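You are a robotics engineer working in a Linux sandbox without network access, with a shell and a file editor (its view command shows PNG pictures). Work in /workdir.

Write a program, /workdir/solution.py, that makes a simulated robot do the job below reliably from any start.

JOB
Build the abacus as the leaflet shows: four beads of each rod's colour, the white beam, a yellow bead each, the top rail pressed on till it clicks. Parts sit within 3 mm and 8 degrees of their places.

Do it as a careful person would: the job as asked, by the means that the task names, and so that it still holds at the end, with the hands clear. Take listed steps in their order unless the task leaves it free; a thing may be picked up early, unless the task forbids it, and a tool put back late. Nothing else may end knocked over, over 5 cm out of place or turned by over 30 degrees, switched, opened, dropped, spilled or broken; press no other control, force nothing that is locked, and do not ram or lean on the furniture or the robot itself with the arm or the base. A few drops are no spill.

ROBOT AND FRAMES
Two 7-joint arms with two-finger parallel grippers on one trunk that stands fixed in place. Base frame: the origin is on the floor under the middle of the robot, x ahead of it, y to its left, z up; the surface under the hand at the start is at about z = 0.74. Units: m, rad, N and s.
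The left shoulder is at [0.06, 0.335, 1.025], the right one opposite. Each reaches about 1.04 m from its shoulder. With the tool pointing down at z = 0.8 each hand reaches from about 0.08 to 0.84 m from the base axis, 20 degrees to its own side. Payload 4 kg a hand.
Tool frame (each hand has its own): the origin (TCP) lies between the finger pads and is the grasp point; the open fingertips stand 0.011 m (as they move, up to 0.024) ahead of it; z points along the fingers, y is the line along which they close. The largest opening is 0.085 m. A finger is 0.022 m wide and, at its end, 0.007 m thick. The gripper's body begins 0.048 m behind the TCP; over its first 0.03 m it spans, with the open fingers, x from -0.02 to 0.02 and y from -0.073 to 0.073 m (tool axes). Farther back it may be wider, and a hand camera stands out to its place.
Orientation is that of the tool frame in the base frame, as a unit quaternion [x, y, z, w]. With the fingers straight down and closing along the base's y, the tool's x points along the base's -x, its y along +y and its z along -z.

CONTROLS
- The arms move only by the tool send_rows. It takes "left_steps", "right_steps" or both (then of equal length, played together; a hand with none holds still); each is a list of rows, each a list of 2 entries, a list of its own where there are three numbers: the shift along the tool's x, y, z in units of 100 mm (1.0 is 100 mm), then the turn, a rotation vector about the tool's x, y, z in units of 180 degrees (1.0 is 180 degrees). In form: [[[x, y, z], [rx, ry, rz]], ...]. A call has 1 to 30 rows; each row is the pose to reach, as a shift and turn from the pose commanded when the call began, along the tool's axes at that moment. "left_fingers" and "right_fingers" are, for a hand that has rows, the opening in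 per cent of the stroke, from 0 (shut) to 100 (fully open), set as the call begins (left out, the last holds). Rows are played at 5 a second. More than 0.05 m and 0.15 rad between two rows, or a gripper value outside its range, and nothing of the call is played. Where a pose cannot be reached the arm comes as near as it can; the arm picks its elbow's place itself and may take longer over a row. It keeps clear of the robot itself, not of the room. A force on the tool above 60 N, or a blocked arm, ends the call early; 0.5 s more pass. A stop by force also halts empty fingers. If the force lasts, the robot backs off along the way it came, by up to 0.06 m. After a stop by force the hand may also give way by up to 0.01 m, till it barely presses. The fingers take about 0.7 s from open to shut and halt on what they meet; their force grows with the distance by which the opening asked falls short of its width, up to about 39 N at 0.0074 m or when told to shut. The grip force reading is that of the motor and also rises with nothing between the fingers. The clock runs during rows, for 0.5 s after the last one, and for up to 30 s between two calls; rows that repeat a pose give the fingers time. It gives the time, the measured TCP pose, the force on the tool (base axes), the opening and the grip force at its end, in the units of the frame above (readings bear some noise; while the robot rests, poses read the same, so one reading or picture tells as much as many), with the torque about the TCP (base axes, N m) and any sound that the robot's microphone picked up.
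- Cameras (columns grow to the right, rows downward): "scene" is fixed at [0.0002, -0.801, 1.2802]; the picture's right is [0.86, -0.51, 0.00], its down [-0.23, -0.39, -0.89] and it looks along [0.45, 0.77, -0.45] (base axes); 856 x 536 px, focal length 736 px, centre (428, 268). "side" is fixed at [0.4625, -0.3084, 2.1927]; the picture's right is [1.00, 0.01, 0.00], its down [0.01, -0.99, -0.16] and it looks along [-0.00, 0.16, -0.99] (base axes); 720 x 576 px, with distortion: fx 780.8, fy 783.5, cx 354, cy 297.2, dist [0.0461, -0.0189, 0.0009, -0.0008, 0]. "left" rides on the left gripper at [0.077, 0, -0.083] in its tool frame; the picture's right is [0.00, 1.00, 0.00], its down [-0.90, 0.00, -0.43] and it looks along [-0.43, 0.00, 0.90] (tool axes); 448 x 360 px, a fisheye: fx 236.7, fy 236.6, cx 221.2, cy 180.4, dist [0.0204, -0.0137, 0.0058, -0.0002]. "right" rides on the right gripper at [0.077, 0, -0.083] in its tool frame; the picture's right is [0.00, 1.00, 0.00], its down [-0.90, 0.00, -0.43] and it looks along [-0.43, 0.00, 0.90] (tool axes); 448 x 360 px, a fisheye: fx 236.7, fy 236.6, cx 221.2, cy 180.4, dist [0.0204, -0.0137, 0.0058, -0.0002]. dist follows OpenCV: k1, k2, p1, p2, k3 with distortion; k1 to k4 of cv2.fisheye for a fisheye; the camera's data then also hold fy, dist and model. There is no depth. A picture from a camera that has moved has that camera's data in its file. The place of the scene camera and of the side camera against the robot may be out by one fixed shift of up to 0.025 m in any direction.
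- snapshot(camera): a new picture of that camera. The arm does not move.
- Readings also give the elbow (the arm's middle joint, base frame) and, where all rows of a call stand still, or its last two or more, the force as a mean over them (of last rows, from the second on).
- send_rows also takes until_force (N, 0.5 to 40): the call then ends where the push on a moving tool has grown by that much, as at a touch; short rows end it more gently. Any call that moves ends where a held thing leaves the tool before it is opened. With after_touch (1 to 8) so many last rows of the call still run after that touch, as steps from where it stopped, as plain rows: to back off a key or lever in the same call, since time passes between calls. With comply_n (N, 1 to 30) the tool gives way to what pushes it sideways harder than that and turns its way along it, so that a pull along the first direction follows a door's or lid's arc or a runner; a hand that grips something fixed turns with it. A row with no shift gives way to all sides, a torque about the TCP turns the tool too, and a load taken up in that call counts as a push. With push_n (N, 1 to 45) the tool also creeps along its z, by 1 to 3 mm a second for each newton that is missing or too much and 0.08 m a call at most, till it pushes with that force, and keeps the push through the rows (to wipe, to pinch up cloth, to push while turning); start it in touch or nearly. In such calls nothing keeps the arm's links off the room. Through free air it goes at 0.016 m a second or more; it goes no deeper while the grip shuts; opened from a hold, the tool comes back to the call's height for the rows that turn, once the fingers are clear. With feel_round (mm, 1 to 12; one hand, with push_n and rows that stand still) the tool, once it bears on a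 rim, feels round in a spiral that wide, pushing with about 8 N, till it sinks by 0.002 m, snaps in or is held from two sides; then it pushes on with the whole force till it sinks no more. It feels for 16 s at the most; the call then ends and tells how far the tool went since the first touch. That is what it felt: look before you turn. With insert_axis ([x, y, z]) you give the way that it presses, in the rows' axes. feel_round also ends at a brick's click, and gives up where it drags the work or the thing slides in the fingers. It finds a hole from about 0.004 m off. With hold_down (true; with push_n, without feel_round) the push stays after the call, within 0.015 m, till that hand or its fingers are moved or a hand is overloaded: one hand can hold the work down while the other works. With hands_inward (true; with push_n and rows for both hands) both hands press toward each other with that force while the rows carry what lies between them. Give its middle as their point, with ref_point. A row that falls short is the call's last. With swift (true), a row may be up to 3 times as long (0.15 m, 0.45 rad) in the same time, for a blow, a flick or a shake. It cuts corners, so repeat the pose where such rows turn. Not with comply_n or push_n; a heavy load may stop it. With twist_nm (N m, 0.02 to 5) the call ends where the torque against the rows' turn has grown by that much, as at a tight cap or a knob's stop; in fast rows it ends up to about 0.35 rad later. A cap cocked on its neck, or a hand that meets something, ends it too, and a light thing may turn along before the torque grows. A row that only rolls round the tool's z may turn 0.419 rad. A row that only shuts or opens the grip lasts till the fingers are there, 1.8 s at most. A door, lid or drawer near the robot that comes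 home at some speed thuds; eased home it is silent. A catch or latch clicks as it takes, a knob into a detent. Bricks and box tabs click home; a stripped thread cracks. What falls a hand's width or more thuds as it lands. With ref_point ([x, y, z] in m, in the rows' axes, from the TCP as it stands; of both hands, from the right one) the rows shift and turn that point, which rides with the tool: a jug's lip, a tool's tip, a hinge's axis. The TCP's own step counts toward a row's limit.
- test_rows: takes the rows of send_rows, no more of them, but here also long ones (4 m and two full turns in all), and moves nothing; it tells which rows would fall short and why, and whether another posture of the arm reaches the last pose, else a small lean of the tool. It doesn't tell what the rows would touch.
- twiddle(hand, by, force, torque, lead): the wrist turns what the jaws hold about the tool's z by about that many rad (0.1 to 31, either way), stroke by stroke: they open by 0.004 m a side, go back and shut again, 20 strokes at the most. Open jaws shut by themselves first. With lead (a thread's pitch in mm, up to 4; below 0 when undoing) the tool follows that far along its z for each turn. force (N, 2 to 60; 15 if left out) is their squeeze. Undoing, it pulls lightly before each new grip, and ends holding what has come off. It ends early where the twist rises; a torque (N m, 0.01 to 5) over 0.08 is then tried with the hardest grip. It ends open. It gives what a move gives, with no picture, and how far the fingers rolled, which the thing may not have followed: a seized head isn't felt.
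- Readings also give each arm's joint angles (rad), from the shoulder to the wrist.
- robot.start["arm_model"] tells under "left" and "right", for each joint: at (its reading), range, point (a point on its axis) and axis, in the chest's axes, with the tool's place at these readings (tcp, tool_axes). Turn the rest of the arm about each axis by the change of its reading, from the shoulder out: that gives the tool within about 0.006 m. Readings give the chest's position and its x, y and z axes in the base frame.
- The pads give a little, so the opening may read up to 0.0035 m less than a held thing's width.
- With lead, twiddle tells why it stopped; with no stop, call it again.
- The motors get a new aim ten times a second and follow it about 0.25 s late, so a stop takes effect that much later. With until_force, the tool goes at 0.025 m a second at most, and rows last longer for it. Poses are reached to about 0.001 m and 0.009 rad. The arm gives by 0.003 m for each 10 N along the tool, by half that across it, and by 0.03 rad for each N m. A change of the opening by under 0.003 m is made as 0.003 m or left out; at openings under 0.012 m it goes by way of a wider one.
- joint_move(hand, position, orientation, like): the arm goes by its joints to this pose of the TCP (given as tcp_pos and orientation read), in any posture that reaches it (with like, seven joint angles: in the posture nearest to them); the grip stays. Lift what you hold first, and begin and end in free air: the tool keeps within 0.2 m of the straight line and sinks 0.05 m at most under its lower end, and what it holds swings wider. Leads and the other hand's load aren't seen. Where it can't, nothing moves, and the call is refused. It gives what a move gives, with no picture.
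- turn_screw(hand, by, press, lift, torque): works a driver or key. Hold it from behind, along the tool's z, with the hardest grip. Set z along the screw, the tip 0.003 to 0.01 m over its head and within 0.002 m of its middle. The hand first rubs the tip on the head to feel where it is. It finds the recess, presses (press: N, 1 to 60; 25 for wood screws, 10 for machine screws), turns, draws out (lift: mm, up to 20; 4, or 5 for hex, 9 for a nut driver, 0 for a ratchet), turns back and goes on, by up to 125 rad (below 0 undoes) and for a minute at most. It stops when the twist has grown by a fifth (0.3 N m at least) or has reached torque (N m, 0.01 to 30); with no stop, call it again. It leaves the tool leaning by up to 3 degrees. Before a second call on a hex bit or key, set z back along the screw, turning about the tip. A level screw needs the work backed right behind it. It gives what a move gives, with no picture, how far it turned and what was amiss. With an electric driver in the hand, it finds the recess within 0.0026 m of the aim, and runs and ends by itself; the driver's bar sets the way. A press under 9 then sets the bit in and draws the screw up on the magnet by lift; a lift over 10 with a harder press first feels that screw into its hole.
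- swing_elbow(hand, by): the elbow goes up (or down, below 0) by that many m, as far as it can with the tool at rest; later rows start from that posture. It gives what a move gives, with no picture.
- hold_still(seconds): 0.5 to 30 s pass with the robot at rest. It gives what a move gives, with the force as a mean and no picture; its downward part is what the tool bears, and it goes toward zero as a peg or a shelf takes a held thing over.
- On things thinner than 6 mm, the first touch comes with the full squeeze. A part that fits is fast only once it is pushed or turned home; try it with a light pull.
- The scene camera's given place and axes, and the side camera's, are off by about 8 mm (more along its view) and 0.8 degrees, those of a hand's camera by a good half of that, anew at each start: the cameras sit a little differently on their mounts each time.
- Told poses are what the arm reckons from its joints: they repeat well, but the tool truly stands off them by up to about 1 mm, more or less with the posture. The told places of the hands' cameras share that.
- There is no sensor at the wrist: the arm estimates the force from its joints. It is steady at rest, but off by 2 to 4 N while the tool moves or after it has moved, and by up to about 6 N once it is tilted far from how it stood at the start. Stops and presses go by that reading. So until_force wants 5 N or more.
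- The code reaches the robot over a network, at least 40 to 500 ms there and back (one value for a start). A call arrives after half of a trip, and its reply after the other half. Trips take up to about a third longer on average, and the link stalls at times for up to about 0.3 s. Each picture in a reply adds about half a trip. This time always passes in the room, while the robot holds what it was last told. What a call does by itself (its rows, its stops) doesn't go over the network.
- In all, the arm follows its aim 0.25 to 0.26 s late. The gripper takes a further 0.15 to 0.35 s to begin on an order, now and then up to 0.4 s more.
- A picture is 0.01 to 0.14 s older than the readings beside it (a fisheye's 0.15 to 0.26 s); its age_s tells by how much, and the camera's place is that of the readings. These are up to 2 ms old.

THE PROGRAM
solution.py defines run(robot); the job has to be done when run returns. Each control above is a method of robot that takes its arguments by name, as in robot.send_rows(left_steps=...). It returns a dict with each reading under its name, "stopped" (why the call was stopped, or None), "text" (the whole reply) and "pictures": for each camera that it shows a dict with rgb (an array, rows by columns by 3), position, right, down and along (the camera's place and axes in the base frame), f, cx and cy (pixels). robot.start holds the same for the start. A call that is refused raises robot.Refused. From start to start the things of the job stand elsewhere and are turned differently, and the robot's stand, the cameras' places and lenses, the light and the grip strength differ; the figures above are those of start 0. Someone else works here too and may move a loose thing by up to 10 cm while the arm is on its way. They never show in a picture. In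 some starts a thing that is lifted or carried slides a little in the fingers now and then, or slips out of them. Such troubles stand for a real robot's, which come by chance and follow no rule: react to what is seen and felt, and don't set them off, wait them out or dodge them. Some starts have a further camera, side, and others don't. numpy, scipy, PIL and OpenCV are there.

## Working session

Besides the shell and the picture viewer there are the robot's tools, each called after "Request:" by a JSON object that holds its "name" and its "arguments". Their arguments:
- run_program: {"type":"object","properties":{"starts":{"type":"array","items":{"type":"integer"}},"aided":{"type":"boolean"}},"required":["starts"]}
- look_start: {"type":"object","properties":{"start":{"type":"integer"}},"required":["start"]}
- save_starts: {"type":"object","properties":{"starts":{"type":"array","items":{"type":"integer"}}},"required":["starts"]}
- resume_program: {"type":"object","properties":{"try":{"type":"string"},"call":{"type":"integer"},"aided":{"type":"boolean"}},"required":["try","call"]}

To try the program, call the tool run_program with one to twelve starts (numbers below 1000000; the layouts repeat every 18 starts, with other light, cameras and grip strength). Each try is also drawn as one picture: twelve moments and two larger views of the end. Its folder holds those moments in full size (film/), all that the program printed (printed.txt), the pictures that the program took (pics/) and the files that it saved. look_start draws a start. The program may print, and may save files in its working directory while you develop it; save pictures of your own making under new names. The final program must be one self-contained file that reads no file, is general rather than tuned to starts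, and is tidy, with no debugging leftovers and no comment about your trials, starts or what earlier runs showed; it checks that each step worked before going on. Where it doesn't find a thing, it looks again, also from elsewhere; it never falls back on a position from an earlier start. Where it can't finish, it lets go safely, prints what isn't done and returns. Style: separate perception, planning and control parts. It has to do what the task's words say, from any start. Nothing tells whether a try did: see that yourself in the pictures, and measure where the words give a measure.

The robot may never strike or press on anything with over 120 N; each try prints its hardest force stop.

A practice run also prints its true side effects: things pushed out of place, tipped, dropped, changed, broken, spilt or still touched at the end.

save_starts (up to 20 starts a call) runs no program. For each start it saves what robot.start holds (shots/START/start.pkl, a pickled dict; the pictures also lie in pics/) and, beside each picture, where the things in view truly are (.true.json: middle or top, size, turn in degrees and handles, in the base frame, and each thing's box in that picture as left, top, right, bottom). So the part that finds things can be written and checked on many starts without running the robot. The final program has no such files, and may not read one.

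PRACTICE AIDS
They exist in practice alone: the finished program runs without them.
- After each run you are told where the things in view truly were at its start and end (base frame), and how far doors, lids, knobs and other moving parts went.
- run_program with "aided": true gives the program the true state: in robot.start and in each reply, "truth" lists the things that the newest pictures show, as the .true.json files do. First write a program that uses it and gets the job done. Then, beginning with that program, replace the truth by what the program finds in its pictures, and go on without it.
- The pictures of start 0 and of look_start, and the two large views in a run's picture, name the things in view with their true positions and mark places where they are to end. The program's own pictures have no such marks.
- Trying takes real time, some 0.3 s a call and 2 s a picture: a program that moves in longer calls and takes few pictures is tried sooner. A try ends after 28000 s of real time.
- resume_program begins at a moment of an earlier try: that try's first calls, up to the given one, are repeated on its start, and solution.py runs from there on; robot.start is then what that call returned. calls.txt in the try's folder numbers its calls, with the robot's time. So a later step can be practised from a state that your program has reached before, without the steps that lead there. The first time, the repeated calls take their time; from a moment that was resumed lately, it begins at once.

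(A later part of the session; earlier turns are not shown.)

```bash
cd /workdir; grep -B14 -A40 -m1 "met the tip" runs/014_start9/debug.txt | grep -v "snap" | cut -c1-330 | sed 's/q \[[^]]*\]//'
```

```text
    still_there 0.0s True [651.1 210.9 757. ] yaw 0.0 tilt 0.0 [513.19   0.82]
[86] send_rows right 2 {'right_fingers': 0.0} t 201.8 [0.6436, 0.2073, 0.7743]  ey -0.0591 w 0.036 F [0.5, 1.6, 1.7] []
[87] send_rows right 6 {} t 203.6 [0.6443, 0.2073, 0.8341]  ey -0.069 w 0.036 F [0.9, 1.1, 0.0] []
[88] send_rows right 12 {} t 206.7 [0.67, 0.0019, 0.9562]  ey -0.1151 w 0.036 F [0.6, 1.2, 0.2] []
    find_in_hand 0.3s 0.97 [-0.   0.1 19.5] axis [40.6 -0.8] [677.3  -1.  938.3] yaw 160.3 tilt 21.5
    check_base 0.0s True [641.1  26.  740.1] yaw 145.2 tilt 0.1 [434.51   0.91]
[90] send_rows right 4 {} t 208.6 [0.665, 0.0043, 0.9544]  ey -0.057 w 0.036 F [0.1, 1.7, -0.8] []
    find_in_hand 0.0s 0.99 [-0.5  0.2 19.4] axis [39.2 -0.9] [677.7  -0.2 940.4] yaw 160.0 tilt 2.0
    check_base 0.0s True [640.5  25.8 740. ] yaw 145.1 tilt 0.0 [330.73   0.93]
    line_up 0.5s cost 1.02 lift 61 yaw/lean [160.   1.  43.   0.]
[92] send_rows right 19 {'until_force': 7} t 211.7 [0.6647, 0.0047, 0.9303]  ey -0.0549 w 0.036 F [-0.8, 3.1, 1.6] ['stopped in row 8 (right hand): the force on the tool changed by as much as was asked; the ']
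[93] send_rows right 2 {} t 212.7 [0.6662, 0.0044, 0.9554]  ey -0.0641 w 0.036 F [1.6, 1.2, 0.5] []
## red bead 3: it met the tip of a rod.
[94] send_rows right 2 {} t 213.8 [0.6661, 0.0044, 0.9555]  ey -0.0641 w 0.036 F [1.6, 1.1, 0.6] []
    find_in_hand 0.3s 0.98 [ 0.4  0.5 18.9] axis [41.5 -0.9] [678.4  -0.4 942. ] yaw 160.5 tilt 3.2
    check_base 0.0s True [640.8  25.7 740.1] yaw 145.1 tilt 0.0 [369.27   0.94]
    line_up 0.5s cost 1.16 lift 61 yaw/lean [160.   1.  46.   0.]
[96] send_rows right 19 {'until_force': 7} t 217.3 [0.6644, 0.0046, 0.9304]  ey -0.0421 w 0.036 F [0.9, 0.7, 1.8] ['stopped in row 8 (right hand): the force on the tool changed by as much as was asked; the ']
[97] send_rows right 2 {} t 218.3 [0.6652, 0.0047, 0.955]  ey -0.0501 w 0.036 F [0.4, 2.1, -0.1] []
## red bead 3: it met the tip of a rod.
[98] send_rows right 2 {} t 219.3 [0.6639, 0.0051, 0.9545]  ey -0.0511 w 0.036 F [0.5, 2.3, 0.1] []
    find_in_hand 0.0s 0.98 [-0.   0.5 19.6] axis [39.2 -1.8] [677.2   0.  941. ] yaw 160.3 tilt 3.5
    check_base 0.0s True [640.8  25.7 740. ] yaw 145.0 tilt 0.0 [321.65   0.9 ]
    line_up 0.2s cost 1.02 lift 61 yaw/lean [159.   2.  43.   0.]
[100] send_rows right 19 {'until_force': 7} t 222.8 [0.6633, 0.0053, 0.927]  ey -0.0538 w 0.036 F [-0.6, 1.5, 2.2] ['stopped in row 10 (right hand): the force on the tool changed by as much as was asked; the']
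[101] send_rows right 2 {} t 223.8 [0.6649, 0.0051, 0.9559]  ey -0.0651 w 0.036 F [0.8, 1.8, -0.4] []
## red bead 3: it met the tip of a rod.
[102] send_rows right 2 {} t 224.9 [0.6658, 0.0046, 0.9557]  ey -0.0651 w 0.036 F [-0.3, 1.8, 0.3] []
    find_in_hand 0.0s 0.97 [ 0.   0.7 19.1] axis [39.3 -2. ] [678.   -0.1 941.8] yaw 159.7 tilt 0.4
    check_base 0.0s True [640.3  25.5 740.1] yaw 145.0 tilt 0.0 [377.39   0.94]
    line_up 0.2s cost 1.02 lift 61 yaw/lean [159.   2.  43.   0.]
[104] send_rows right 19 {'until_force': 7} t 228.2 [0.6651, 0.0041, 0.9306]  ey -0.0558 w 0.036 F [0.5, 1.1, 2.8] ['stopped in row 9 (right hand): the force on the tool changed by as much as was asked; the ']
[105] send_rows right 2 {} t 229.2 [0.6674, 0.0026, 0.956]  ey -0.0658 w 0.036 F [0.6, 1.5, 0.6] []
## red bead 3: it met the tip of a rod.
[106] send_rows right 2 {} t 230.2 [0.6658, 0.0042, 0.9553]  ey -0.0649 w 0.036 F [0.5, 2.0, 1.5] []
    find_in_hand 0.0s 0.97 [ 0.3  0.3 18.9] axis [39.9 -2.4] [678.2  -0.1 941.7] yaw 160.2 tilt 1.1
    check_base 0.0s True [640.7  25.9 740.1] yaw 145.0 tilt 0.0 [374.59   0.9 ]
    line_up 0.1s cost 1.19 lift 64 yaw/lean [159.   3.  44.   0.]
[108] send_rows right 18 {'until_force': 7} t 233.8 [0.6632, 0.0047, 0.9263]  ey -0.0492 w 0.036 F [-2.7, 0.3, 0.8] ['stopped in row 10 (right hand): the force on the tool changed by as much as was asked; the']
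[109] send_rows right 2 {} t 234.9 [0.6648, 0.002, 0.9561]  ey -0.062 w 0.036 F [-0.3, -0.2, 0.5] []
## red bead 3: it met the tip of a rod.
[110] send_rows right 4 {} t 236.3 [0.6673, 0.0074, 0.9552]  ey -0.031 w 0.036 F [1.7, 1.3, 1.1] []
    find_in_hand 0.1s 0.99 [ 0.6  0.5 18.4] axis [40.6 -2.5] [678.2  -0.3 942.5] yaw 144.8 tilt 0.7
    check_base 0.1s True [640.5  26.1 740.1] yaw 145.0 tilt 0.1 [426.01   0.87]
    line_up 0.2s cost 1.24 lift 64 yaw/lean [144.   3.  45.   0.]
[112] send_rows right 18 {'until_force': 7} t 239.6 [0.6675, 0.0085, 0.9303]  ey -0.0231 w 0.036 F [-1.1, 1.1, 2.4] ['stopped in row 8 (right hand): the force on the tool changed by as much as was asked; the ']
[113] send_rows right 2 {} t 240.6 [0.6664, 0.0091, 0.9554]  ey -0.028 w 0.036 F [0.0, 1.0, 0.0] []
## red bead 3: it met the tip of a rod.
```

View /workdir/runs/014_start7/film.png

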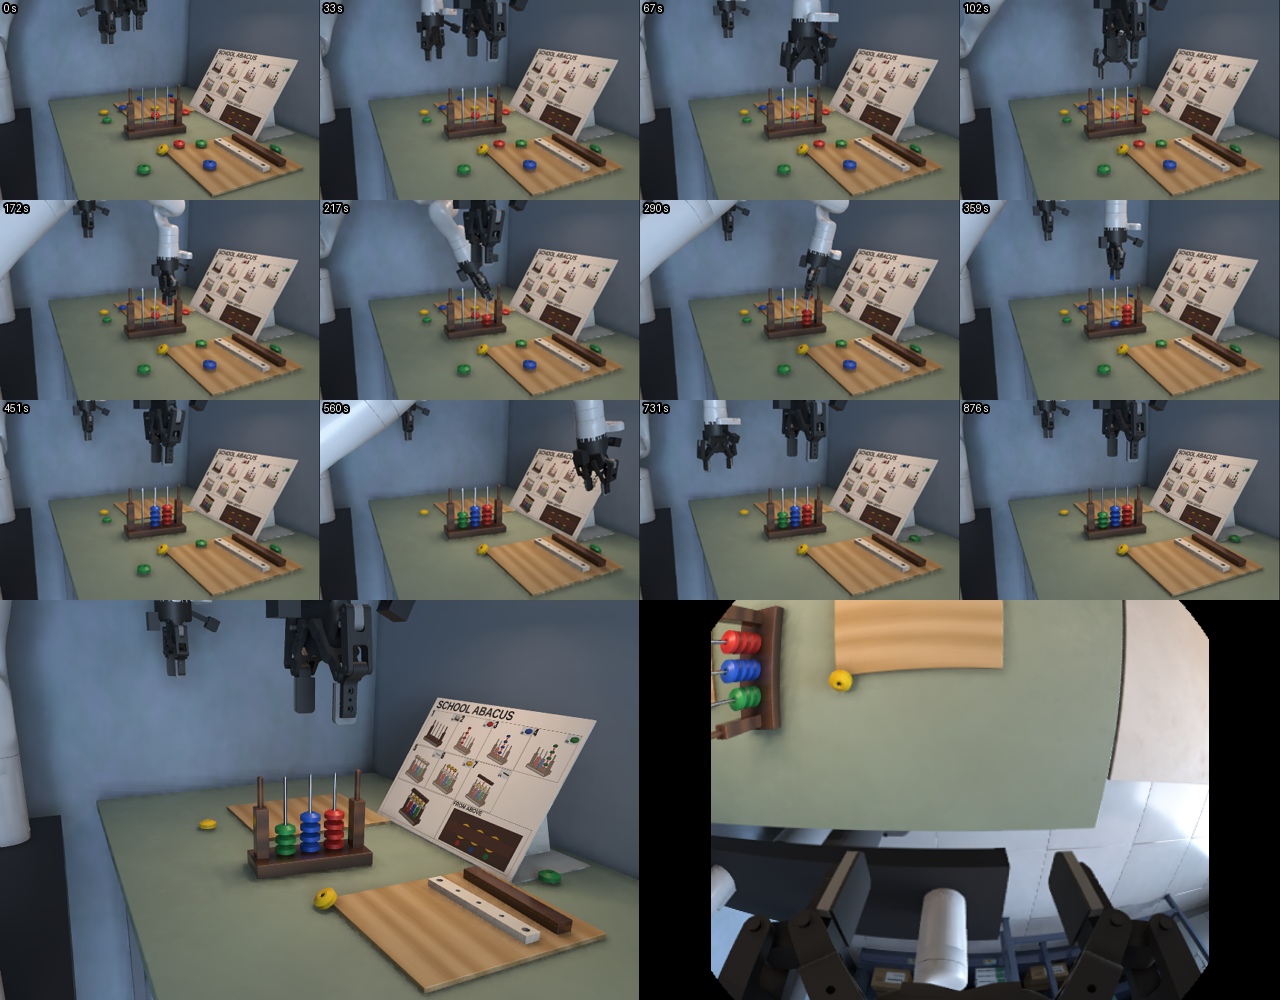

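```bash
cd /workdir && wc -l src/*.py && cat src/10_geometry.py src/20_models.py
```

```text
  231 src/10_geometry.py
  102 src/20_models.py
  244 src/30_fit.py
  301 src/40_search.py
  170 src/50_scene.py
  115 src/60_arm.py
  277 src/70_plan.py
  482 src/80_control.py
 1922 total
"""Builds the school abacus with two arms and their hand cameras.

Geometry    frames, convex solids and the models of the parts
Perception  finds the parts by colour and fits their outlines to the pictures
Planning    arm kinematics, clearances, grips and paths
Control     moves, grips and the steps of the leaflet, each with its check
"""
import functools
import itertools
from collections import Counter, namedtuple

import cv2
import numpy as np
from scipy import ndimage
from scipy.optimize import linprog
from scipy.spatial import ConvexHull
from scipy.spatial.transform import Rotation

# ============================================================================
# Geometry
# ============================================================================

MM = 0.001
DEG = np.pi / 180
X, Y, UP = np.eye(3)


def unit(v):
    v = np.asarray(v, float)
    return v / np.maximum(np.linalg.norm(v, axis=-1, keepdims=True), 1e-12)


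def turn(rotvec):
    """The rotation matrix of a rotation vector."""
    return cv2.Rodrigues(np.asarray(rotvec, float).reshape(3, 1))[0]


def rotvec(matrix):
    return Rotation.from_matrix(matrix).as_rotvec()


def turn_between(a, b):
    """The smallest rotation that takes direction a to direction b."""
    a, b = unit(a), unit(b)
    axis = np.cross(a, b)
    return turn(unit(axis) * np.arctan2(np.linalg.norm(axis), a @ b))


def angle_between(a, b):
    return float(np.arccos(np.clip(unit(a) @ unit(b), -1, 1)))


def frame(place=(0, 0, 0), axes=None):
    """A pose as a 4 x 4 matrix."""
    pose = np.eye(4)
    pose[:3, 3] = place
    if axes is not None:
        pose[:3, :3] = axes
    return pose


def upright(place, yaw=0.0):
    return frame(place, turn(UP * yaw))


def inverse(pose):
    return frame(-pose[:3, :3].T @ pose[:3, 3], pose[:3, :3].T)


def shifted(pose, shift):
    return frame(pose[:3, 3] + shift, pose[:3, :3])


def spun(pose, angle):
    """The pose turned about its own z."""
    return pose @ upright((0, 0, 0), angle)


def apply(pose, points):
    return np.asarray(points, float) @ pose[:3, :3].T + pose[:3, 3]


def yaw_of(pose):
    return float(np.arctan2(pose[1, 0], pose[0, 0]))


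def tilt_of(pose):
    return angle_between(pose[:3, 2], UP)


def wrap(angle):
    return (angle + np.pi) % (2 * np.pi) - np.pi


def flat_distance(a, b):
    return float(np.hypot(a[0] - b[0], a[1] - b[1]))


def offset(a, b):
    """The distance and the angle between two poses."""
    return float(np.linalg.norm(a[:3, 3] - b[:3, 3])), float(np.linalg.norm(rotvec(a[:3, :3].T @ b[:3, :3])))


def ramp(value, zero, one):
    return np.clip((value - zero) / (one - zero), 0, 1)


class Solid:
    """A convex solid of one paint. A mark is a flat patch on another solid."""

    def __init__(self, corners, paint=None, mark=False):
        self.corners = np.asarray(corners, float)
        self.paint, self.mark = paint, mark
        hull = ConvexHull(self.corners)
        self.planes, face = np.unique(hull.equations.round(7), axis=0, return_inverse=True)
        face = face.ravel()
        edges = [(face[i], face[j], *np.delete(hull.simplices[i], k))
                 for i, row in enumerate(hull.neighbors) for k, j in enumerate(row)
                 if face[i] < face[j]]
        self.edges = np.array(edges)
        self.low, self.high = self.corners.min(0), self.corners.max(0)
        self.middle = (self.low + self.high) / 2
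        self.radius = np.linalg.norm(self.corners - self.middle, axis=1).max()

    def outline(self, eye, spacing):
        """Points on the outline seen from eye, its direction there and the length each stands for.

        The spacing is an angle at the eye.
        """
        facing = self.planes[:, :3] @ eye + self.planes[:, 3] > 0
        rim = self.edges[facing[self.edges[:, 0]] != facing[self.edges[:, 1]]]
        a, b = self.corners[rim[:, 2]], self.corners[rim[:, 3]]
        span = np.linalg.norm(unit(a - eye) - unit(b - eye), axis=1) / spacing
        count = np.maximum(1, span.round().astype(int))
        edge = np.repeat(np.arange(len(rim)), count)
        part = (np.arange(len(edge)) - (np.cumsum(count) - count)[edge] + 0.5) / count[edge]
        return a[edge] + (b - a)[edge] * part[:, None], unit(b - a)[edge], (span / count)[edge]

    def moved(self, pose):
        return Solid(apply(pose, self.corners), self.paint, self.mark)

    def entry(self, eye, points, grow=0.0):
        """Where the rays from eye (0) through points (1) enter this solid; infinite where they miss it."""
        ways = points - eye
        near = np.linalg.norm(np.cross(unit(ways), self.middle - eye), axis=1) < self.radius + 2 * abs(grow)
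        entry = np.full(len(points), np.inf)
        rate = ways[near] @ self.planes[:, :3].T
        rate[np.abs(rate) < 1e-12] = 1e-12
        reach = (grow - self.planes[:, :3] @ eye - self.planes[:, 3]) / rate
        enter = np.where(rate < 0, reach, 0).max(1, initial=0)
        leave = np.where(rate > 0, reach, np.inf).min(1, initial=np.inf)
        entry[near] = np.where(enter < leave, enter, np.inf)
        return entry

    def distance(self, points):
        """The distance of points from the box round this solid."""
        return np.linalg.norm(np.maximum(np.maximum(self.low - points, points - self.high), 0), axis=-1)

    def gaps(self, poses, other):
        """A lower bound of the distance from another solid, for each of this one's poses in the other's frame."""
        axes, places = poses[:, :3, :3], poses[:, :3, 3:]
        mine = axes @ self.corners.T + places
        theirs = axes.transpose(0, 2, 1) @ (other.corners.T - places)
        return np.maximum(((other.planes[:, :3] @ mine).min(2) + other.planes[:, 3]).max(1),
                          ((self.planes[:, :3] @ theirs).min(2) + self.planes[:, 3]).max(1))


class Body:
    """A rigid thing: its solids, the solids that it carries, its pose and how far that is trusted before a fit."""

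    def __init__(self, name, solids, pose, cargo=()):
        self.name, self.solids, self.cargo = name, solids, list(cargo)
        self.expect(0.02, 0.02, 0.5, 0.5, pose)

    @property
    def place(self):
        return self.pose[:3, 3]

    @property
    def bulk(self):
        return [solid for solid in self.solids if not solid.mark] + self.cargo

    def expect_along(self, axes, shifts, turns, pose=None):
        """Sets the pose that a fit starts from, and by how much it may be out along and about the given axes."""
        self.prior = self.pose = self.pose if pose is None else pose
        self.axes, self.spread = axes, np.r_[shifts, turns]
        return self

    def expect(self, across, height, tilt, yaw, pose=None):
        return self.expect_along(np.eye(3), (across, across, height), (tilt, tilt, yaw), pose)

    def hides(self, eye, points, grow=0.0):
        back = inverse(self.pose)
        eye, points = apply(back, eye), apply(back, points)
        return np.any([solid.entry(eye, points, grow) < 1 for solid in self.bulk], axis=0)


def lowest(solids, pose):
    """The height of the lowest corner of solids at that pose."""
    return min(apply(pose, solid.corners)[:, 2].min() for solid in solids)


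def clearance(solids, poses, bodies, enough=0.02):
    """How far the solids keep from the bodies at each of the poses; more than enough is not told apart."""
    poses = np.asarray(poses)
    least = np.full(len(poses), enough)
    for body in bodies:
        local = inverse(body.pose) @ poses
        for solid in solids:
            middles = local[:, :3, :3] @ solid.middle + local[:, :3, 3]
            for other in body.bulk:
                near = other.distance(middles) - solid.radius < least
                if near.any():
                    least[near] = np.minimum(least[near], solid.gaps(local[near], other))
    return least


def box(low, high, paint=None, mark=False):
    return Solid(np.array(list(itertools.product(*zip(low, high)))) * MM, paint, mark)


def lathe(x, y, profile, paint=None, sides=32, mark=False):
    """A solid of revolution about the upright through (x, y); the profile lists (radius, z) in mm."""
    angles = np.arange(sides) * 2 * np.pi / sides
    fill = 2 / (1 + np.cos(np.pi / sides))
    return Solid(np.array([(x + r * fill * np.cos(a), y + r * fill * np.sin(a), z)
                           for r, z in profile for a in angles]) * MM, paint, mark)


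def spot(x, y, z, radius, paint):
    return lathe(x, y, [(radius, z - 0.01), (radius, z + 0.01)], paint, mark=True)


# The robot's hand, in its tool frame. Solids are given in mm.

STROKE = 0.085
FINGERS_DOWN = np.diag([-1.0, 1.0, -1.0])
PALM = box((-20, -35, -90), (20, 35, -60))
HAND_BACK = [box((-20, -35, -78), (20, 35, -48)), lathe(0, 0, [(41, -140), (41, -95), (36, -78)], sides=12),
             lathe(0, 0, [(47, -360), (47, -140)], sides=12), box((35, -18, -122), (107, 18, -75)),
             box((30, -47, -182), (93, 47, -146)), box((-63, -22, -128), (-35, 22, -87))]


def fingertip(opening):
    """How far the fingertips stand ahead of the tool's origin at that opening."""
    return np.sqrt(0.0575 ** 2 - (opening / 2 - 0.0066) ** 2) - 0.033


@functools.lru_cache(maxsize=64)
def finger_solids(opening):
    half, tip = opening / 2 / MM, fingertip(opening) / MM
    pad = (11, half, tip), (11, half + 7, tip), (11, half, tip - 38), (11, half + 14, tip - 38)
    links = ((20, half + 1, tip - 39), (20, half + 13, tip - 39), (14, half + 31, tip - 46),
             (20, 6, -76), (15, 70, -72), (15, 70, -90))
    return [Solid(np.array([(face * x, side * y, z) for x, y, z in profile for face in (-1, 1)]) * MM)
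            for profile in (pad, links) for side in (-1, 1)]


def hand_solids(opening):
    return finger_solids(round(opening, 4)) + HAND_BACK


# The room and the kit. A loose part's origin is its middle; that of the other things is on the table.

TABLE_Z = 0.74
TABLE_AREA = (0.16, 1.08), (-0.7, 0.7)
TABLE = [box((0, -1500, -100), (1500, 1500, 0))]
WALL = [box((-500, 0, 0), (1500, 100, 2500))]
BOARD_THICKNESS = 8 * MM
BOARD = [box((-150, -125, 2), (150, 125, 8), "board")]
LEAFLET_LEAN = 31 * DEG
LEAFLET = [box((0, -210, 0), (2, 210, 297), "white")]

PLATE_TOP, POST_TOP, ROD_TOP, RAIL_TOP = 25.5 * MM, 114 * MM, 167 * MM, 175 * MM
RODS, DOWELS, DOT_SIDE = (-45, 0, 45), (-88, 88), -29
ROD_COLOURS = ("red", "blue", "green")
BEAD_COLOURS = ROD_COLOURS + ("yellow",)
BEADS_PER_ROD = 4
BAR_LENGTH = 202 * MM

Kind = namedtuple("Kind", "solids width height")
KINDS = {colour: Kind([lathe(0, 0, [(9.5, -9), (18, -4), (18, 4), (9.5, 9)], colour), spot(0, 0, 4, 18, "edge"),
                       spot(0, 0, 9, 4.2, "hole"), spot(0, 0, -9, 4.2, "hole")], 36 * MM, 18 * MM)
         for colour in BEAD_COLOURS}
KINDS["beam"] = Kind([box((-101, -13, -6), (101, 13, 5.9)), box((-101, -13, 5.9), (101, 13, 6), "white")]
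                     + [spot(x, 0, 6, 3.5 if x in RODS else 5.5, "hole") for x in RODS + DOWELS], 26 * MM, 12 * MM)
KINDS["rail"] = Kind([box((-100.8, -12.8, -8.8), (100.8, 12.8, 8.8), "wood")]
                     + [box((-100.8, -12.8, z), (100.8, 12.8, z + 0.02), "edge", mark=True) for z in (8.8, -8.82)],
                     26 * MM, 18 * MM)
SIDES = [frame(axes=turn(X * quarters * np.pi / 2)) for quarters in range(4)]


def part(name, pose):
    return Body(name, KINDS[name].solids, pose)


def is_bead(name):
    return name in BEAD_COLOURS


def side_facing(name, pose, direction=UP):
    """Which of a bar's four SIDES, counted from its top, faces that way; a bead is taken to have a top only."""
    return 0 if is_bead(name) else int(np.argmax([(pose @ side)[:3, 2] @ direction for side in SIDES]))


def section(name, side):
    """A part's width and height with that side up."""
    kind = KINDS[name]
    return (kind.height, kind.width) if side % 2 else (kind.width, kind.height)


def base_solids(dots=()):
    solids = [box((-104.8, -39.8, 3), (104.8, 39.8, 25), "wood")]
    for x in DOWELS:
        solids += [box((x - 10.7, -12.7, 25), (x + 10.7, 12.7, 113.8), "wood"),
                   lathe(x, 0, [(5, 113.8), (5, 166), (3.5, 168)], "wood", 20)]
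    solids += [lathe(x, 0, [(3, 25), (3, 164.5), (2, 166.5)], "edge", 16) for x in RODS]
    return solids + [spot(x, DOT_SIDE, 25, 6.7, colour) for x, colour in zip(RODS, dots)]


Step = namedtuple("Step", "name seat title")


def leaflet_steps(dots):
    """The parts in the leaflet's order, each with its seat in the base's frame."""
    bead, beam, rail = (KINDS[name].height for name in ("yellow", "beam", "rail"))
    rods = {colour: RODS[dots.index(colour)] * MM for colour in ROD_COLOURS}
    steps = [Step(colour, frame((x, 0, PLATE_TOP + (level + 0.5) * bead)), f"{colour} bead {level + 1}")
             for colour, x in rods.items() for level in range(BEADS_PER_ROD)]
    steps.append(Step("beam", frame((0, 0, POST_TOP + beam / 2)), "white beam"))
    steps += [Step("yellow", frame((x, 0, POST_TOP + beam + bead / 2)), f"yellow bead on the {colour} rod")
              for colour, x in rods.items()]
    return steps + [Step("rail", frame((0, 0, RAIL_TOP - rail / 2)), "top rail")]
```

```bash
cd /workdir && cat src/60_arm.py src/70_plan.py
```

```text
# ============================================================================
# Planning
# ============================================================================

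ROW_LENGTH, ROW_TURN = 0.035, 0.13
TRAVEL_Z = TABLE_Z + RAIL_TOP + 0.015
APPROACH = 0.06


def pointing_down(place, yaw, lean=(0, 0, 0)):
    """A tool pose; the lean is a rotation vector in the tool's axes."""
    return frame(place, turn(UP * yaw) @ FINGERS_DOWN @ turn(lean))


def yaw_and_lean(pose):
    lean = turn_between(-pose[2, :3], UP)
    return yaw_of(pose[:3, :3] @ lean.T @ FINGERS_DOWN), rotvec(lean)


def backed(pose, distance):
    return shifted(pose, -distance * pose[:3, 2])


def glide(start, end, laps=0, step=ROW_LENGTH):
    """The poses from start to end, a row apart; laps adds whole turns about the upright."""
    (yaw, lean), (end_yaw, end_lean) = yaw_and_lean(start), yaw_and_lean(end)
    shift, swing, sway = end[:3, 3] - start[:3, 3], wrap(end_yaw - yaw) + 2 * np.pi * laps, end_lean - lean
    rows = max(1, int(np.ceil(max(np.linalg.norm(shift) / step, (abs(swing) + np.linalg.norm(sway)) / ROW_TURN))))
    return [pointing_down(start[:3, 3] + shift * k, yaw + swing * k, lean + sway * k)
            for k in np.arange(1, rows + 1) / rows]


class Arm:
    """The kinematics of one arm."""

    MOST_STRETCH, LEAST_STRETCH = 0.98, 0.35
    ROLL_PER_YAW = 0.88
    EASY_POSTURE = [0.0, 0.2, 0.0, 1.7, 0.0, 1.2, 0.0]

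    def __init__(self, start, name):
        model = start["arm_model"][name]
        chest = frame(start["chest position"], Rotation.from_matrix(np.transpose(start["chest axes"])).as_matrix())
        self.side = 1 if name == "left" else -1
        self.angles, self.limits = np.array(model["at"]), np.array(model["range"])
        self.points, self.axes = apply(chest, model["point"]), unit(model["axis"]) @ chest[:3, :3].T
        self.tool = chest @ frame(model["tcp"], Rotation.from_matrix(np.transpose(model["tool_axes"])).as_matrix())
        self.shoulder, elbow, wrist = self.points[[1, 3, 5]]
        self.span = np.linalg.norm(elbow - self.shoulder) + np.linalg.norm(wrist - elbow)
        self.hand_length = np.linalg.norm(self.tool[:3, 3] - wrist)
        self.parked = pointing_down((0.42, 0.36 * self.side, 1.06), np.pi)

    def forward(self, angles):
        """The tool's pose, and a point and the axis of each joint."""
        carry, points, axes = np.eye(4), [], []
        for point, axis, change in zip(self.points, self.axes, angles - self.angles):
            points.append(apply(carry, point))
            axes.append(carry[:3, :3] @ axis)
            spin = turn(axis * change)
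            carry = carry @ frame(point - spin @ point, spin)
        return carry @ self.tool, np.array(points), np.array(axes)

    def elbows(self, angles, path):
        """The elbow's places while the tool follows the path by least joint motion; None if it cannot."""
        elbows = []
        for goal in path:
            for _ in range(6):
                tool, points, axes = self.forward(angles)
                error = np.r_[goal[:3, 3] - tool[:3, 3], rotvec(goal[:3, :3] @ tool[:3, :3].T)]
                if np.abs(error).max() < 2 * MM:
                    break
                slopes = np.vstack([np.cross(axes, tool[:3, 3] - points).T, axes.T])
                angles = angles + slopes.T @ np.linalg.solve(slopes @ slopes.T + 1e-6 * np.eye(6), error)
            else:
                return None
            if np.any((angles < self.limits[:, 0] + 0.05) | (angles > self.limits[:, 1] - 0.05)):
                return None
            elbows.append(points[3])
        return np.array(elbows)

    def wrist(self, poses):
        """The wrist's place as seen from the shoulder."""
        return poses[..., :3, 3] - self.hand_length * poses[..., :3, 2] - self.shoulder

    def bearing(self, poses):
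        wrist = self.wrist(poses)
        return np.arctan2(wrist[..., 1], wrist[..., 0])

    def strain(self, poses):
        """How awkward tool poses are for this arm; infinite out of reach."""
        stretch = np.linalg.norm(self.wrist(poses), axis=-1) / self.span
        roll = wrap(np.arctan2(poses[..., 0, 1], -poses[..., 1, 1]) - self.bearing(poses))
        tilt = np.arccos(np.clip(-poses[..., 2, 2], -1, 1))
        cost = (2 * (roll / np.pi) ** 4 + (tilt / (45 * DEG)) ** 2 + 2 * ramp(-self.side * poses[..., 1, 3], 0, 0.3) ** 2
                + ramp(stretch, 0.93, self.MOST_STRETCH) ** 2 + 3 * ramp(stretch, 0.55, self.LEAST_STRETCH) ** 2)
        return np.where((stretch < self.MOST_STRETCH) & (stretch > self.LEAST_STRETCH) & (tilt < 50 * DEG), cost, np.inf)

    def drawn_in(self, pose):
        """The pose, shifted level toward the shoulder as far as reach demands."""
        wrist = self.wrist(pose)
        excess = np.hypot(*wrist[:2]) - np.sqrt((self.MOST_STRETCH * self.span) ** 2 - wrist[2] ** 2) + 0.1 * MM
        return shifted(pose, -unit(wrist * [1, 1, 0]) * max(excess, 0))

    def path(self, start, stops, roll):
        """Glides through the stops, turning the way round that the last joint, now at roll, has room for."""
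        path = []
        for stop in stops:
            swing = wrap(yaw_and_lean(stop)[0] - yaw_and_lean(start)[0]) - (self.bearing(stop) - self.bearing(start))
            rolls = {laps: roll - self.side * self.ROLL_PER_YAW * (swing + 2 * np.pi * laps) for laps in (0, -1, 1)}
            laps = 0 if abs(rolls[0]) < 2.9 else min(rolls, key=lambda laps: abs(rolls[laps]))
            if max(offset(start, stop)) > 0.1 * MM or not path:
                path += glide(start, stop, laps)
            start, roll = stop, rolls[laps]
        return path


Grip = namedtuple("Grip", "cost hand body tool width opening")
Threading = namedtuple("Threading", "cost tool lift")
Handover = namedtuple("Handover", "cost offer taking width")


def cheapest(bounds, assess, patience=40):
    """The option of least cost. The bounds are lower limits of the costs; assess gives an option or None."""
    best = None
    for index in np.argsort(bounds)[:patience]:
        if not np.isfinite(bounds[index]) or (best and best[0] <= bounds[index] + 0.05):
            break
        option = assess(index)
        if option and (best is None or option[0] < best[0]):
            best = option
    return best


@functools.lru_cache(maxsize=None)
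def grip_table(name, side=0):
    """Tool poses in a part's frame that grip it from one side, and their costs, by way of gripping and by depth.

    The fingers close across the part. The tool may pitch about their line, and for a bar also roll a little.
    """
    width, height = section(name, side)
    if is_bead(name):
        spins, pitches, rolls = range(0, 360, 15), (0, 12, -12, 24, -24, 36, -36, 50, -50, 70, -70, 90), (0,)
        shifts, least_depth = {0: 0.0, 5: 0.4, -5: 0.4}, 0.0
    else:
        spins, pitches, rolls = (0, 180), (0, 12, -12, 24, -24), (0, 6, -6, 12, -12, 18, -18, 24, -24)
        shifts = {-10: 0.0, -30: 0.4, -50: 1.0, -70: 2.0, -85: 4.0, 40: 3.0, 75: 4.0}
        least_depth = 3 * MM - height / 2
    depths = height / 2 - np.arange(1, 10) * 1.5 * MM
    poses, costs = [], []
    for spin, pitch, roll, shift in itertools.product(spins, pitches, rolls, shifts):
        tool = pointing_down((shift * MM, 0, 0), 0, rotvec(turn(Y * pitch * DEG) @ turn(X * roll * DEG)))
        poses.append([spun(SIDES[side], spin * DEG) @ backed(tool, fingertip(width) - depth) for depth in depths])
        cost = shifts[shift] + (pitch / 30) ** 2 + (roll / 10) ** 2 + (depths[0] - depths) / (7.5 * MM)
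        spare = depths - least_depth - width / 2 * abs(np.sin(roll * DEG))
        costs.append(np.where(spare > -1e-6, cost + 2 * ramp(spare, 3 * MM, 0), np.inf))
    return np.array(poses), np.array(costs)


def squared_hold(name, hold):
    """A part's pose in the tool frame, with the turns that make no difference to the part taken out."""
    if not is_bead(name):
        return hold
    z = hold[:3, 2] * (-1 if hold[2, 2] > 0 else 1)
    y = unit(Y - z[1] * z)
    return frame(hold[:3, 3], np.c_[np.cross(y, z), y, z])


def flat_hold(hold):
    """The hold of a bar once its sides lie flat against the pads."""
    across = hold[:3, np.abs(hold[1, :3]).argmax()]
    return frame(hold[:3, 3], turn_between(across * np.sign(across[1]), Y) @ hold[:3, :3])


class Planner:
    """Chooses grips, places and paths. Only one hand is out at a time: the other is taken to be parked."""

    ELBOW_ROOM = 0.07
    REGRIP_COST = 4.0
    MOST_FALL = 0.088
    RELEASE_SLACK = 10 * MM
    MEETING_PLACE = 0.54, -0.2, TRAVEL_Z + 0.04

    def __init__(self, scene, hands):
        self.scene, self.hands = scene, hands
        self.failed_grips = []

    def fixtures(self, hand):
        """What a hand must keep well away from."""
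        parked = [Body("hand", hand_solids(STROKE), other.arm.parked) for other in self.hands if other is not hand]
        return self.scene.standing + [self.scene.wall] + parked

    def raised(self, hand, pose):
        """The pose, lifted till the hand and its load clear everything on the table."""
        return hand.arm.drawn_in(shifted(pose, UP * max(0, TRAVEL_Z - lowest(hand.solids(), pose))))

    def can_follow(self, hand, path):
        elbows = hand.arm.elbows(hand.angles, path)
        return elbows is not None and elbows[:, 1].max() < max(self.scene.wall.place[1] - self.ELBOW_ROOM,
                                                               elbows[0, 1] + 2 * MM)

    def route(self, hand, goal, then=()):
        """A free path for the hand to the goal, from where it can go on through the poses in then; or None."""
        over, onto = self.raised(hand, hand.aim), self.raised(hand, goal)
        inward = shifted(onto, hand.arm.parked[:3, 3] * [1, 0.5, 1] - onto[:3, 3])
        ways = [[over, onto, goal], [over, inward, onto, goal], [over, self.raised(hand, backed(goal, 0.1)), goal]]
        if flat_distance(hand.aim[:3, 3], goal[:3, 3]) < 0.12:
            ways.insert(0, [goal])
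        bodies = self.fixtures(hand) + self.scene.loose + self.scene.floors
        bodies += [Body("hand", other.solids(), other.pose) for other in self.hands if other is not hand and other.held]
        for stops in ways:
            path = hand.arm.path(hand.aim, stops, hand.angles[6])
            checked = [hand.aim] + [pose for a, b in zip([hand.aim] + path, path) for pose in glide(a, b, step=0.015)]
            gaps = clearance(hand.solids(), checked, bodies, 0.008)
            if gaps.min() > min(gaps[0], gaps[-1]) - 2 * MM and self.can_follow(hand, path + list(then)):
                return path
        return None

    def grip(self, hand, body, step):
        """The best grip of this hand on a lying part, or None."""
        best = self._grip(hand, body, step, 13 * MM, 0.0)
        if best is None or best.cost > 2.0:
            best = min(filter(None, (best, self._grip(hand, body, step, 7 * MM, 0.6))), default=None,
                       key=lambda grip: grip.cost)
        return best

    def _grip(self, hand, body, step, slack, extra):
        side = side_facing(body.name, body.pose)
        width = section(body.name, side)[0]
        solids, floors = hand_solids(width + slack), self.scene.floors
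        table, costs = grip_table(body.name, side)
        tools = body.pose @ table
        costs = extra + costs + hand.arm.strain(tools)
        open_to = np.isfinite(costs)
        tips = solids[:2] + finger_solids(width)[:2]
        costs[open_to] += np.where(clearance(tips, tools[open_to], floors, 2 * MM) > 1.1 * MM, 0, np.inf)
        ways = np.flatnonzero(np.isfinite(costs).any(1))
        depths = costs[ways].argmin(1)
        tools, costs, table = tools[ways, depths], costs[ways, depths], table[ways, depths]
        if not len(ways):
            return None

        lifted = tools + np.outer(np.r_[UP, 0], [0, 0, 0, 5 * MM])
        room = np.minimum(clearance(solids, tools, [other for other in self.scene.loose if other is not body], 0.008),
                          clearance(solids, lifted, floors, 0.008))
        berth = clearance(solids, tools, self.fixtures(hand), 0.02)
        costs += np.where((room > MM) & (berth > 4 * MM), 3 * (1 - room / 0.008) ** 2 + 2 * (1 - berth / 0.02) ** 2, np.inf)
        costs += 0.15 * np.linalg.norm(tools[:, :3, 1] - hand.pose[:3, 1], axis=1)
        for failed in self.failed_grips:
            alike = np.linalg.norm(tools[:, :3, 3] - failed[:3, 3], axis=1) < 0.02
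            costs += 1.5 * alike * (tools[:, :3, 1] @ failed[:3, 1]) ** 8
        threadings = {}

        def assess(index):
            tool, hold = tools[index], squared_hold(body.name, inverse(table[index]))
            key = (hold[[0, 1, 2], [2, 2, 2]].round(2) + 0.0).tobytes(), round(hold[0, 3], 2)
            if key not in threadings:
                threadings[key] = self.threading(hand, hold, step)
            onward = min(threadings[key].cost, self.REGRIP_COST) if threadings[key] else self.REGRIP_COST
            before = backed(tool, APPROACH)
            approach = glide(before, tool, step=0.01)
            if (clearance(solids, approach, self.fixtures(hand) + self.scene.loose, 0.008).min() > 0.5 * MM
                    and self.route(hand, hand.arm.drawn_in(before), approach)):
                return Grip(costs[index] + onward - least_onward, hand, body, tool, width, width + slack)
            return None

        ideal = self.threading(hand, self.best_hold(body.name), step)
        least_onward = min(ideal.cost, self.REGRIP_COST) if ideal else self.REGRIP_COST
        best = cheapest(costs, assess)
        return best and best._replace(cost=best.cost + least_onward)

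    @staticmethod
    def best_hold(name):
        return inverse(grip_table(name)[0][0, 0])

    def threading(self, hand, hold, step, like=None):
        """How to bring a part that is held so to its seat: the tool's pose there, and how far above to let go.

        Given an earlier plan to be like, it keeps to that unless another is clearly better.
        """
        kind, seat = KINDS[step.name], self.scene.base.pose @ step.seat
        if abs(hold[1, 2]) > np.sin((15 if is_bead(step.name) else 3) * DEG):
            return None
        top = TRAVEL_Z + kind.height / 2 - seat[2, 3]
        most = min(self.MOST_FALL, ROD_TOP - 0.02 + kind.height / 2 - step.seat[2, 3]) if is_bead(step.name) else 0.0
        spins = np.arange(0, 360, 15 if is_bead(step.name) else 180) * DEG
        tools = np.array([spun(seat, spin) @ inverse(hold) for spin in spins])
        bounds = (hand.arm.strain(np.array([shifted(tool, UP * (top - 0.01)) for tool in tools]))
                  + 0.5 * np.sin(spins) ** 2)
        if like:
            bounds += [0.5 * (offset(tool, like.tool)[1] > 8 * DEG) for tool in tools]
        lifts = np.linspace(top, 0, int(top / (3 * MM)) + 1)
        solids = hand_solids(kind.width + self.RELEASE_SLACK)

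        def assess(index):
            gaps = clearance(solids, [shifted(tools[index], UP * lift) for lift in lifts], self.fixtures(hand), 4 * MM)
            free = np.logical_and.accumulate(gaps > 3 * MM)
            if not free[0] or lifts[free][-1] > most:
                return None
            fall = lifts[free][-1]
            return Threading(bounds[index] + ramp(fall, most - 0.025, most + 1e-6) * is_bead(step.name), tools[index], fall)

        return cheapest(bounds, assess)

    def resting(self, hand, step):
        """The tool's pose that lays the held part on a free spot of the table, handy for a better grip; or None."""
        name, hold = step.name, hand.hold
        kind, best_hold = KINDS[name], self.best_hold(name)
        taker = min(self.hands, key=lambda other: (self.threading(other, best_hold, step) or [np.inf])[0])
        spins = np.arange(0, 360, 30) * DEG
        spots = itertools.product(np.arange(0.33, 0.66, 0.025), np.arange(-0.4, 0.41, 0.025))
        rests = np.array([upright((x, y, TABLE_Z + kind.height / 2), spin) for x, y in spots for spin in spins])
        level = upright((0, 0, 0)) @ inverse(hold)
        excess = max(0, angle_between(level[:3, 2], -UP) - 35 * DEG)
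        tipped = frame(axes=turn(unit(np.cross(level[:3, 2], -UP)) * excess))
        solids = hand_solids(kind.width + self.RELEASE_SLACK) + finger_solids(kind.width)
        floor = min(lowest(kind.solids, tipped), lowest(solids, tipped @ level) - MM)
        tools = rests @ shifted(tipped @ level, UP * (-kind.height / 2 - floor))

        length = (kind.width if is_bead(name) else BAR_LENGTH) / 2 / MM
        footprint = [box((-length, -kind.width / 2 / MM, -5), (length, kind.width / 2 / MM, 20))]
        costs = hand.arm.strain(tools) + np.minimum(taker.arm.strain(rests @ inverse(best_hold)),
                                                    taker.arm.strain(rests @ spun(np.eye(4), np.pi) @ inverse(best_hold)))
        costs += 2 * np.linalg.norm(tools[:, :2, 3] - hand.pose[:2, 3], axis=1)
        costs[rests[:, 0, 3] - np.abs(rests[:, 0, 0]) * length * MM < 0.3] = np.inf
        open_to = np.isfinite(costs)
        room = clearance(footprint, rests[open_to], self.scene.loose + self.scene.boards, 0.04)
        berth = clearance(footprint, rests[open_to], self.scene.standing, 0.11)
        costs[open_to] += np.where((room > 0.015) & (berth > 0.05), 2 * (1 - room / 0.04) + 3 * (1 - berth / 0.11), np.inf)

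        def assess(index):
            tool = tools[index]
            above = shifted(tool, UP * APPROACH)
            if (clearance(solids, [tool], self.fixtures(hand) + self.scene.loose)[0] > 0.008
                    and self.route(hand, above, glide(above, tool))):
                return costs[index], tool
            return None

        best = cheapest(costs, assess)

    def handover(self, giver, taker):
        """How a bar is turned by a quarter toward its top: the giver's pose, and the taker's in the bar's frame."""
        name, options = giver.held, []
        offers = [pointing_down(self.MEETING_PLACE, yaw * DEG, X * roll * DEG)
                  for yaw in range(0, 360, 20) for roll in (45, -45)]
        for side in (1, 3) if side_facing(name, giver.hold, -UP) == 2 else (0,):
            table, costs = grip_table(name, side)
            takings, costs = table[np.arange(len(table)), costs.argmin(1)], costs.min(1)
            for offer in offers:
                tools = offer @ giver.hold @ takings
                own_sides = taker.arm.side * (offer[1, 2] - tools[:, 1, 2]) > 1.0
                apart = own_sides & (np.linalg.norm(tools[:, :3, 3] - offer[:3, 3], axis=1) > 0.06)
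                totals = np.where(apart, costs + giver.arm.strain(offer) + taker.arm.strain(tools), np.inf)
                options.append(Handover(totals.min(), offer, takings[totals.argmin()], section(name, side)[0]))

        def assess(index):
            option = options[index]
            tool = option.offer @ giver.hold @ option.taking
            approach = glide(backed(tool, APPROACH), tool, step=0.01)
            offering = Body("hand", hand_solids(STROKE / 2), option.offer)
            if (clearance(hand_solids(STROKE / 2), approach, [offering] + self.scene.standing).min() > 0.015
                    and self.route(giver, option.offer)
                    and self.can_follow(taker, taker.arm.path(taker.aim, approach[:1], taker.angles[6]) + approach)):
                return option
            return None

        return cheapest([option.cost for option in options], assess)

    def lookout(self, hand, step, tool):
        """From where the hand sees both the held part and the rods: above the seat, or with a bar beside it."""
        pose, across = self.raised(hand, tool), self.scene.base.pose[:3, 1]
        if is_bead(step.name):
            return pose
        return hand.arm.drawn_in(shifted(pose, -0.1 * across * np.sign(across @ hand.arm.wrist(pose))))

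    def inspections(self, hand, seat):
        """Poses that look at a seat from either side of the row of rods, the handier one first."""
        sides = []
        for side in (1, -1):
            place = apply(self.scene.base.pose, (seat[0, 3], side * 0.1, 0))
            poses = [self.raised(hand, pointing_down(place, yaw_of(self.scene.base.pose) + spin)) for spin in (0, np.pi)]
            pose = min(poses, key=lambda pose: hand.arm.strain(pose) + offset(pose, hand.pose)[1] / np.pi)
            sides.append((np.linalg.norm(hand.arm.wrist(pose)) + flat_distance(pose[:3, 3], place), side, pose))
        return [pose for _, _, pose in sorted(sides)]

    def pressing(self, hand, point):
        """The tool's pose, as upright as reach allows, with the shut fingertips at a point."""
        outward = unit((point - hand.arm.shoulder) * [1, 1, 0])
        yaw = np.arctan2(outward[1], outward[0]) + np.pi
        tools = [backed(pointing_down(point, yaw, Y * lean * DEG), fingertip(0.0)) for lean in range(0, 36, 5)]
        return next((tool for tool in tools if np.isfinite(hand.arm.strain(shifted(tool, UP * 0.02)))), None)
```

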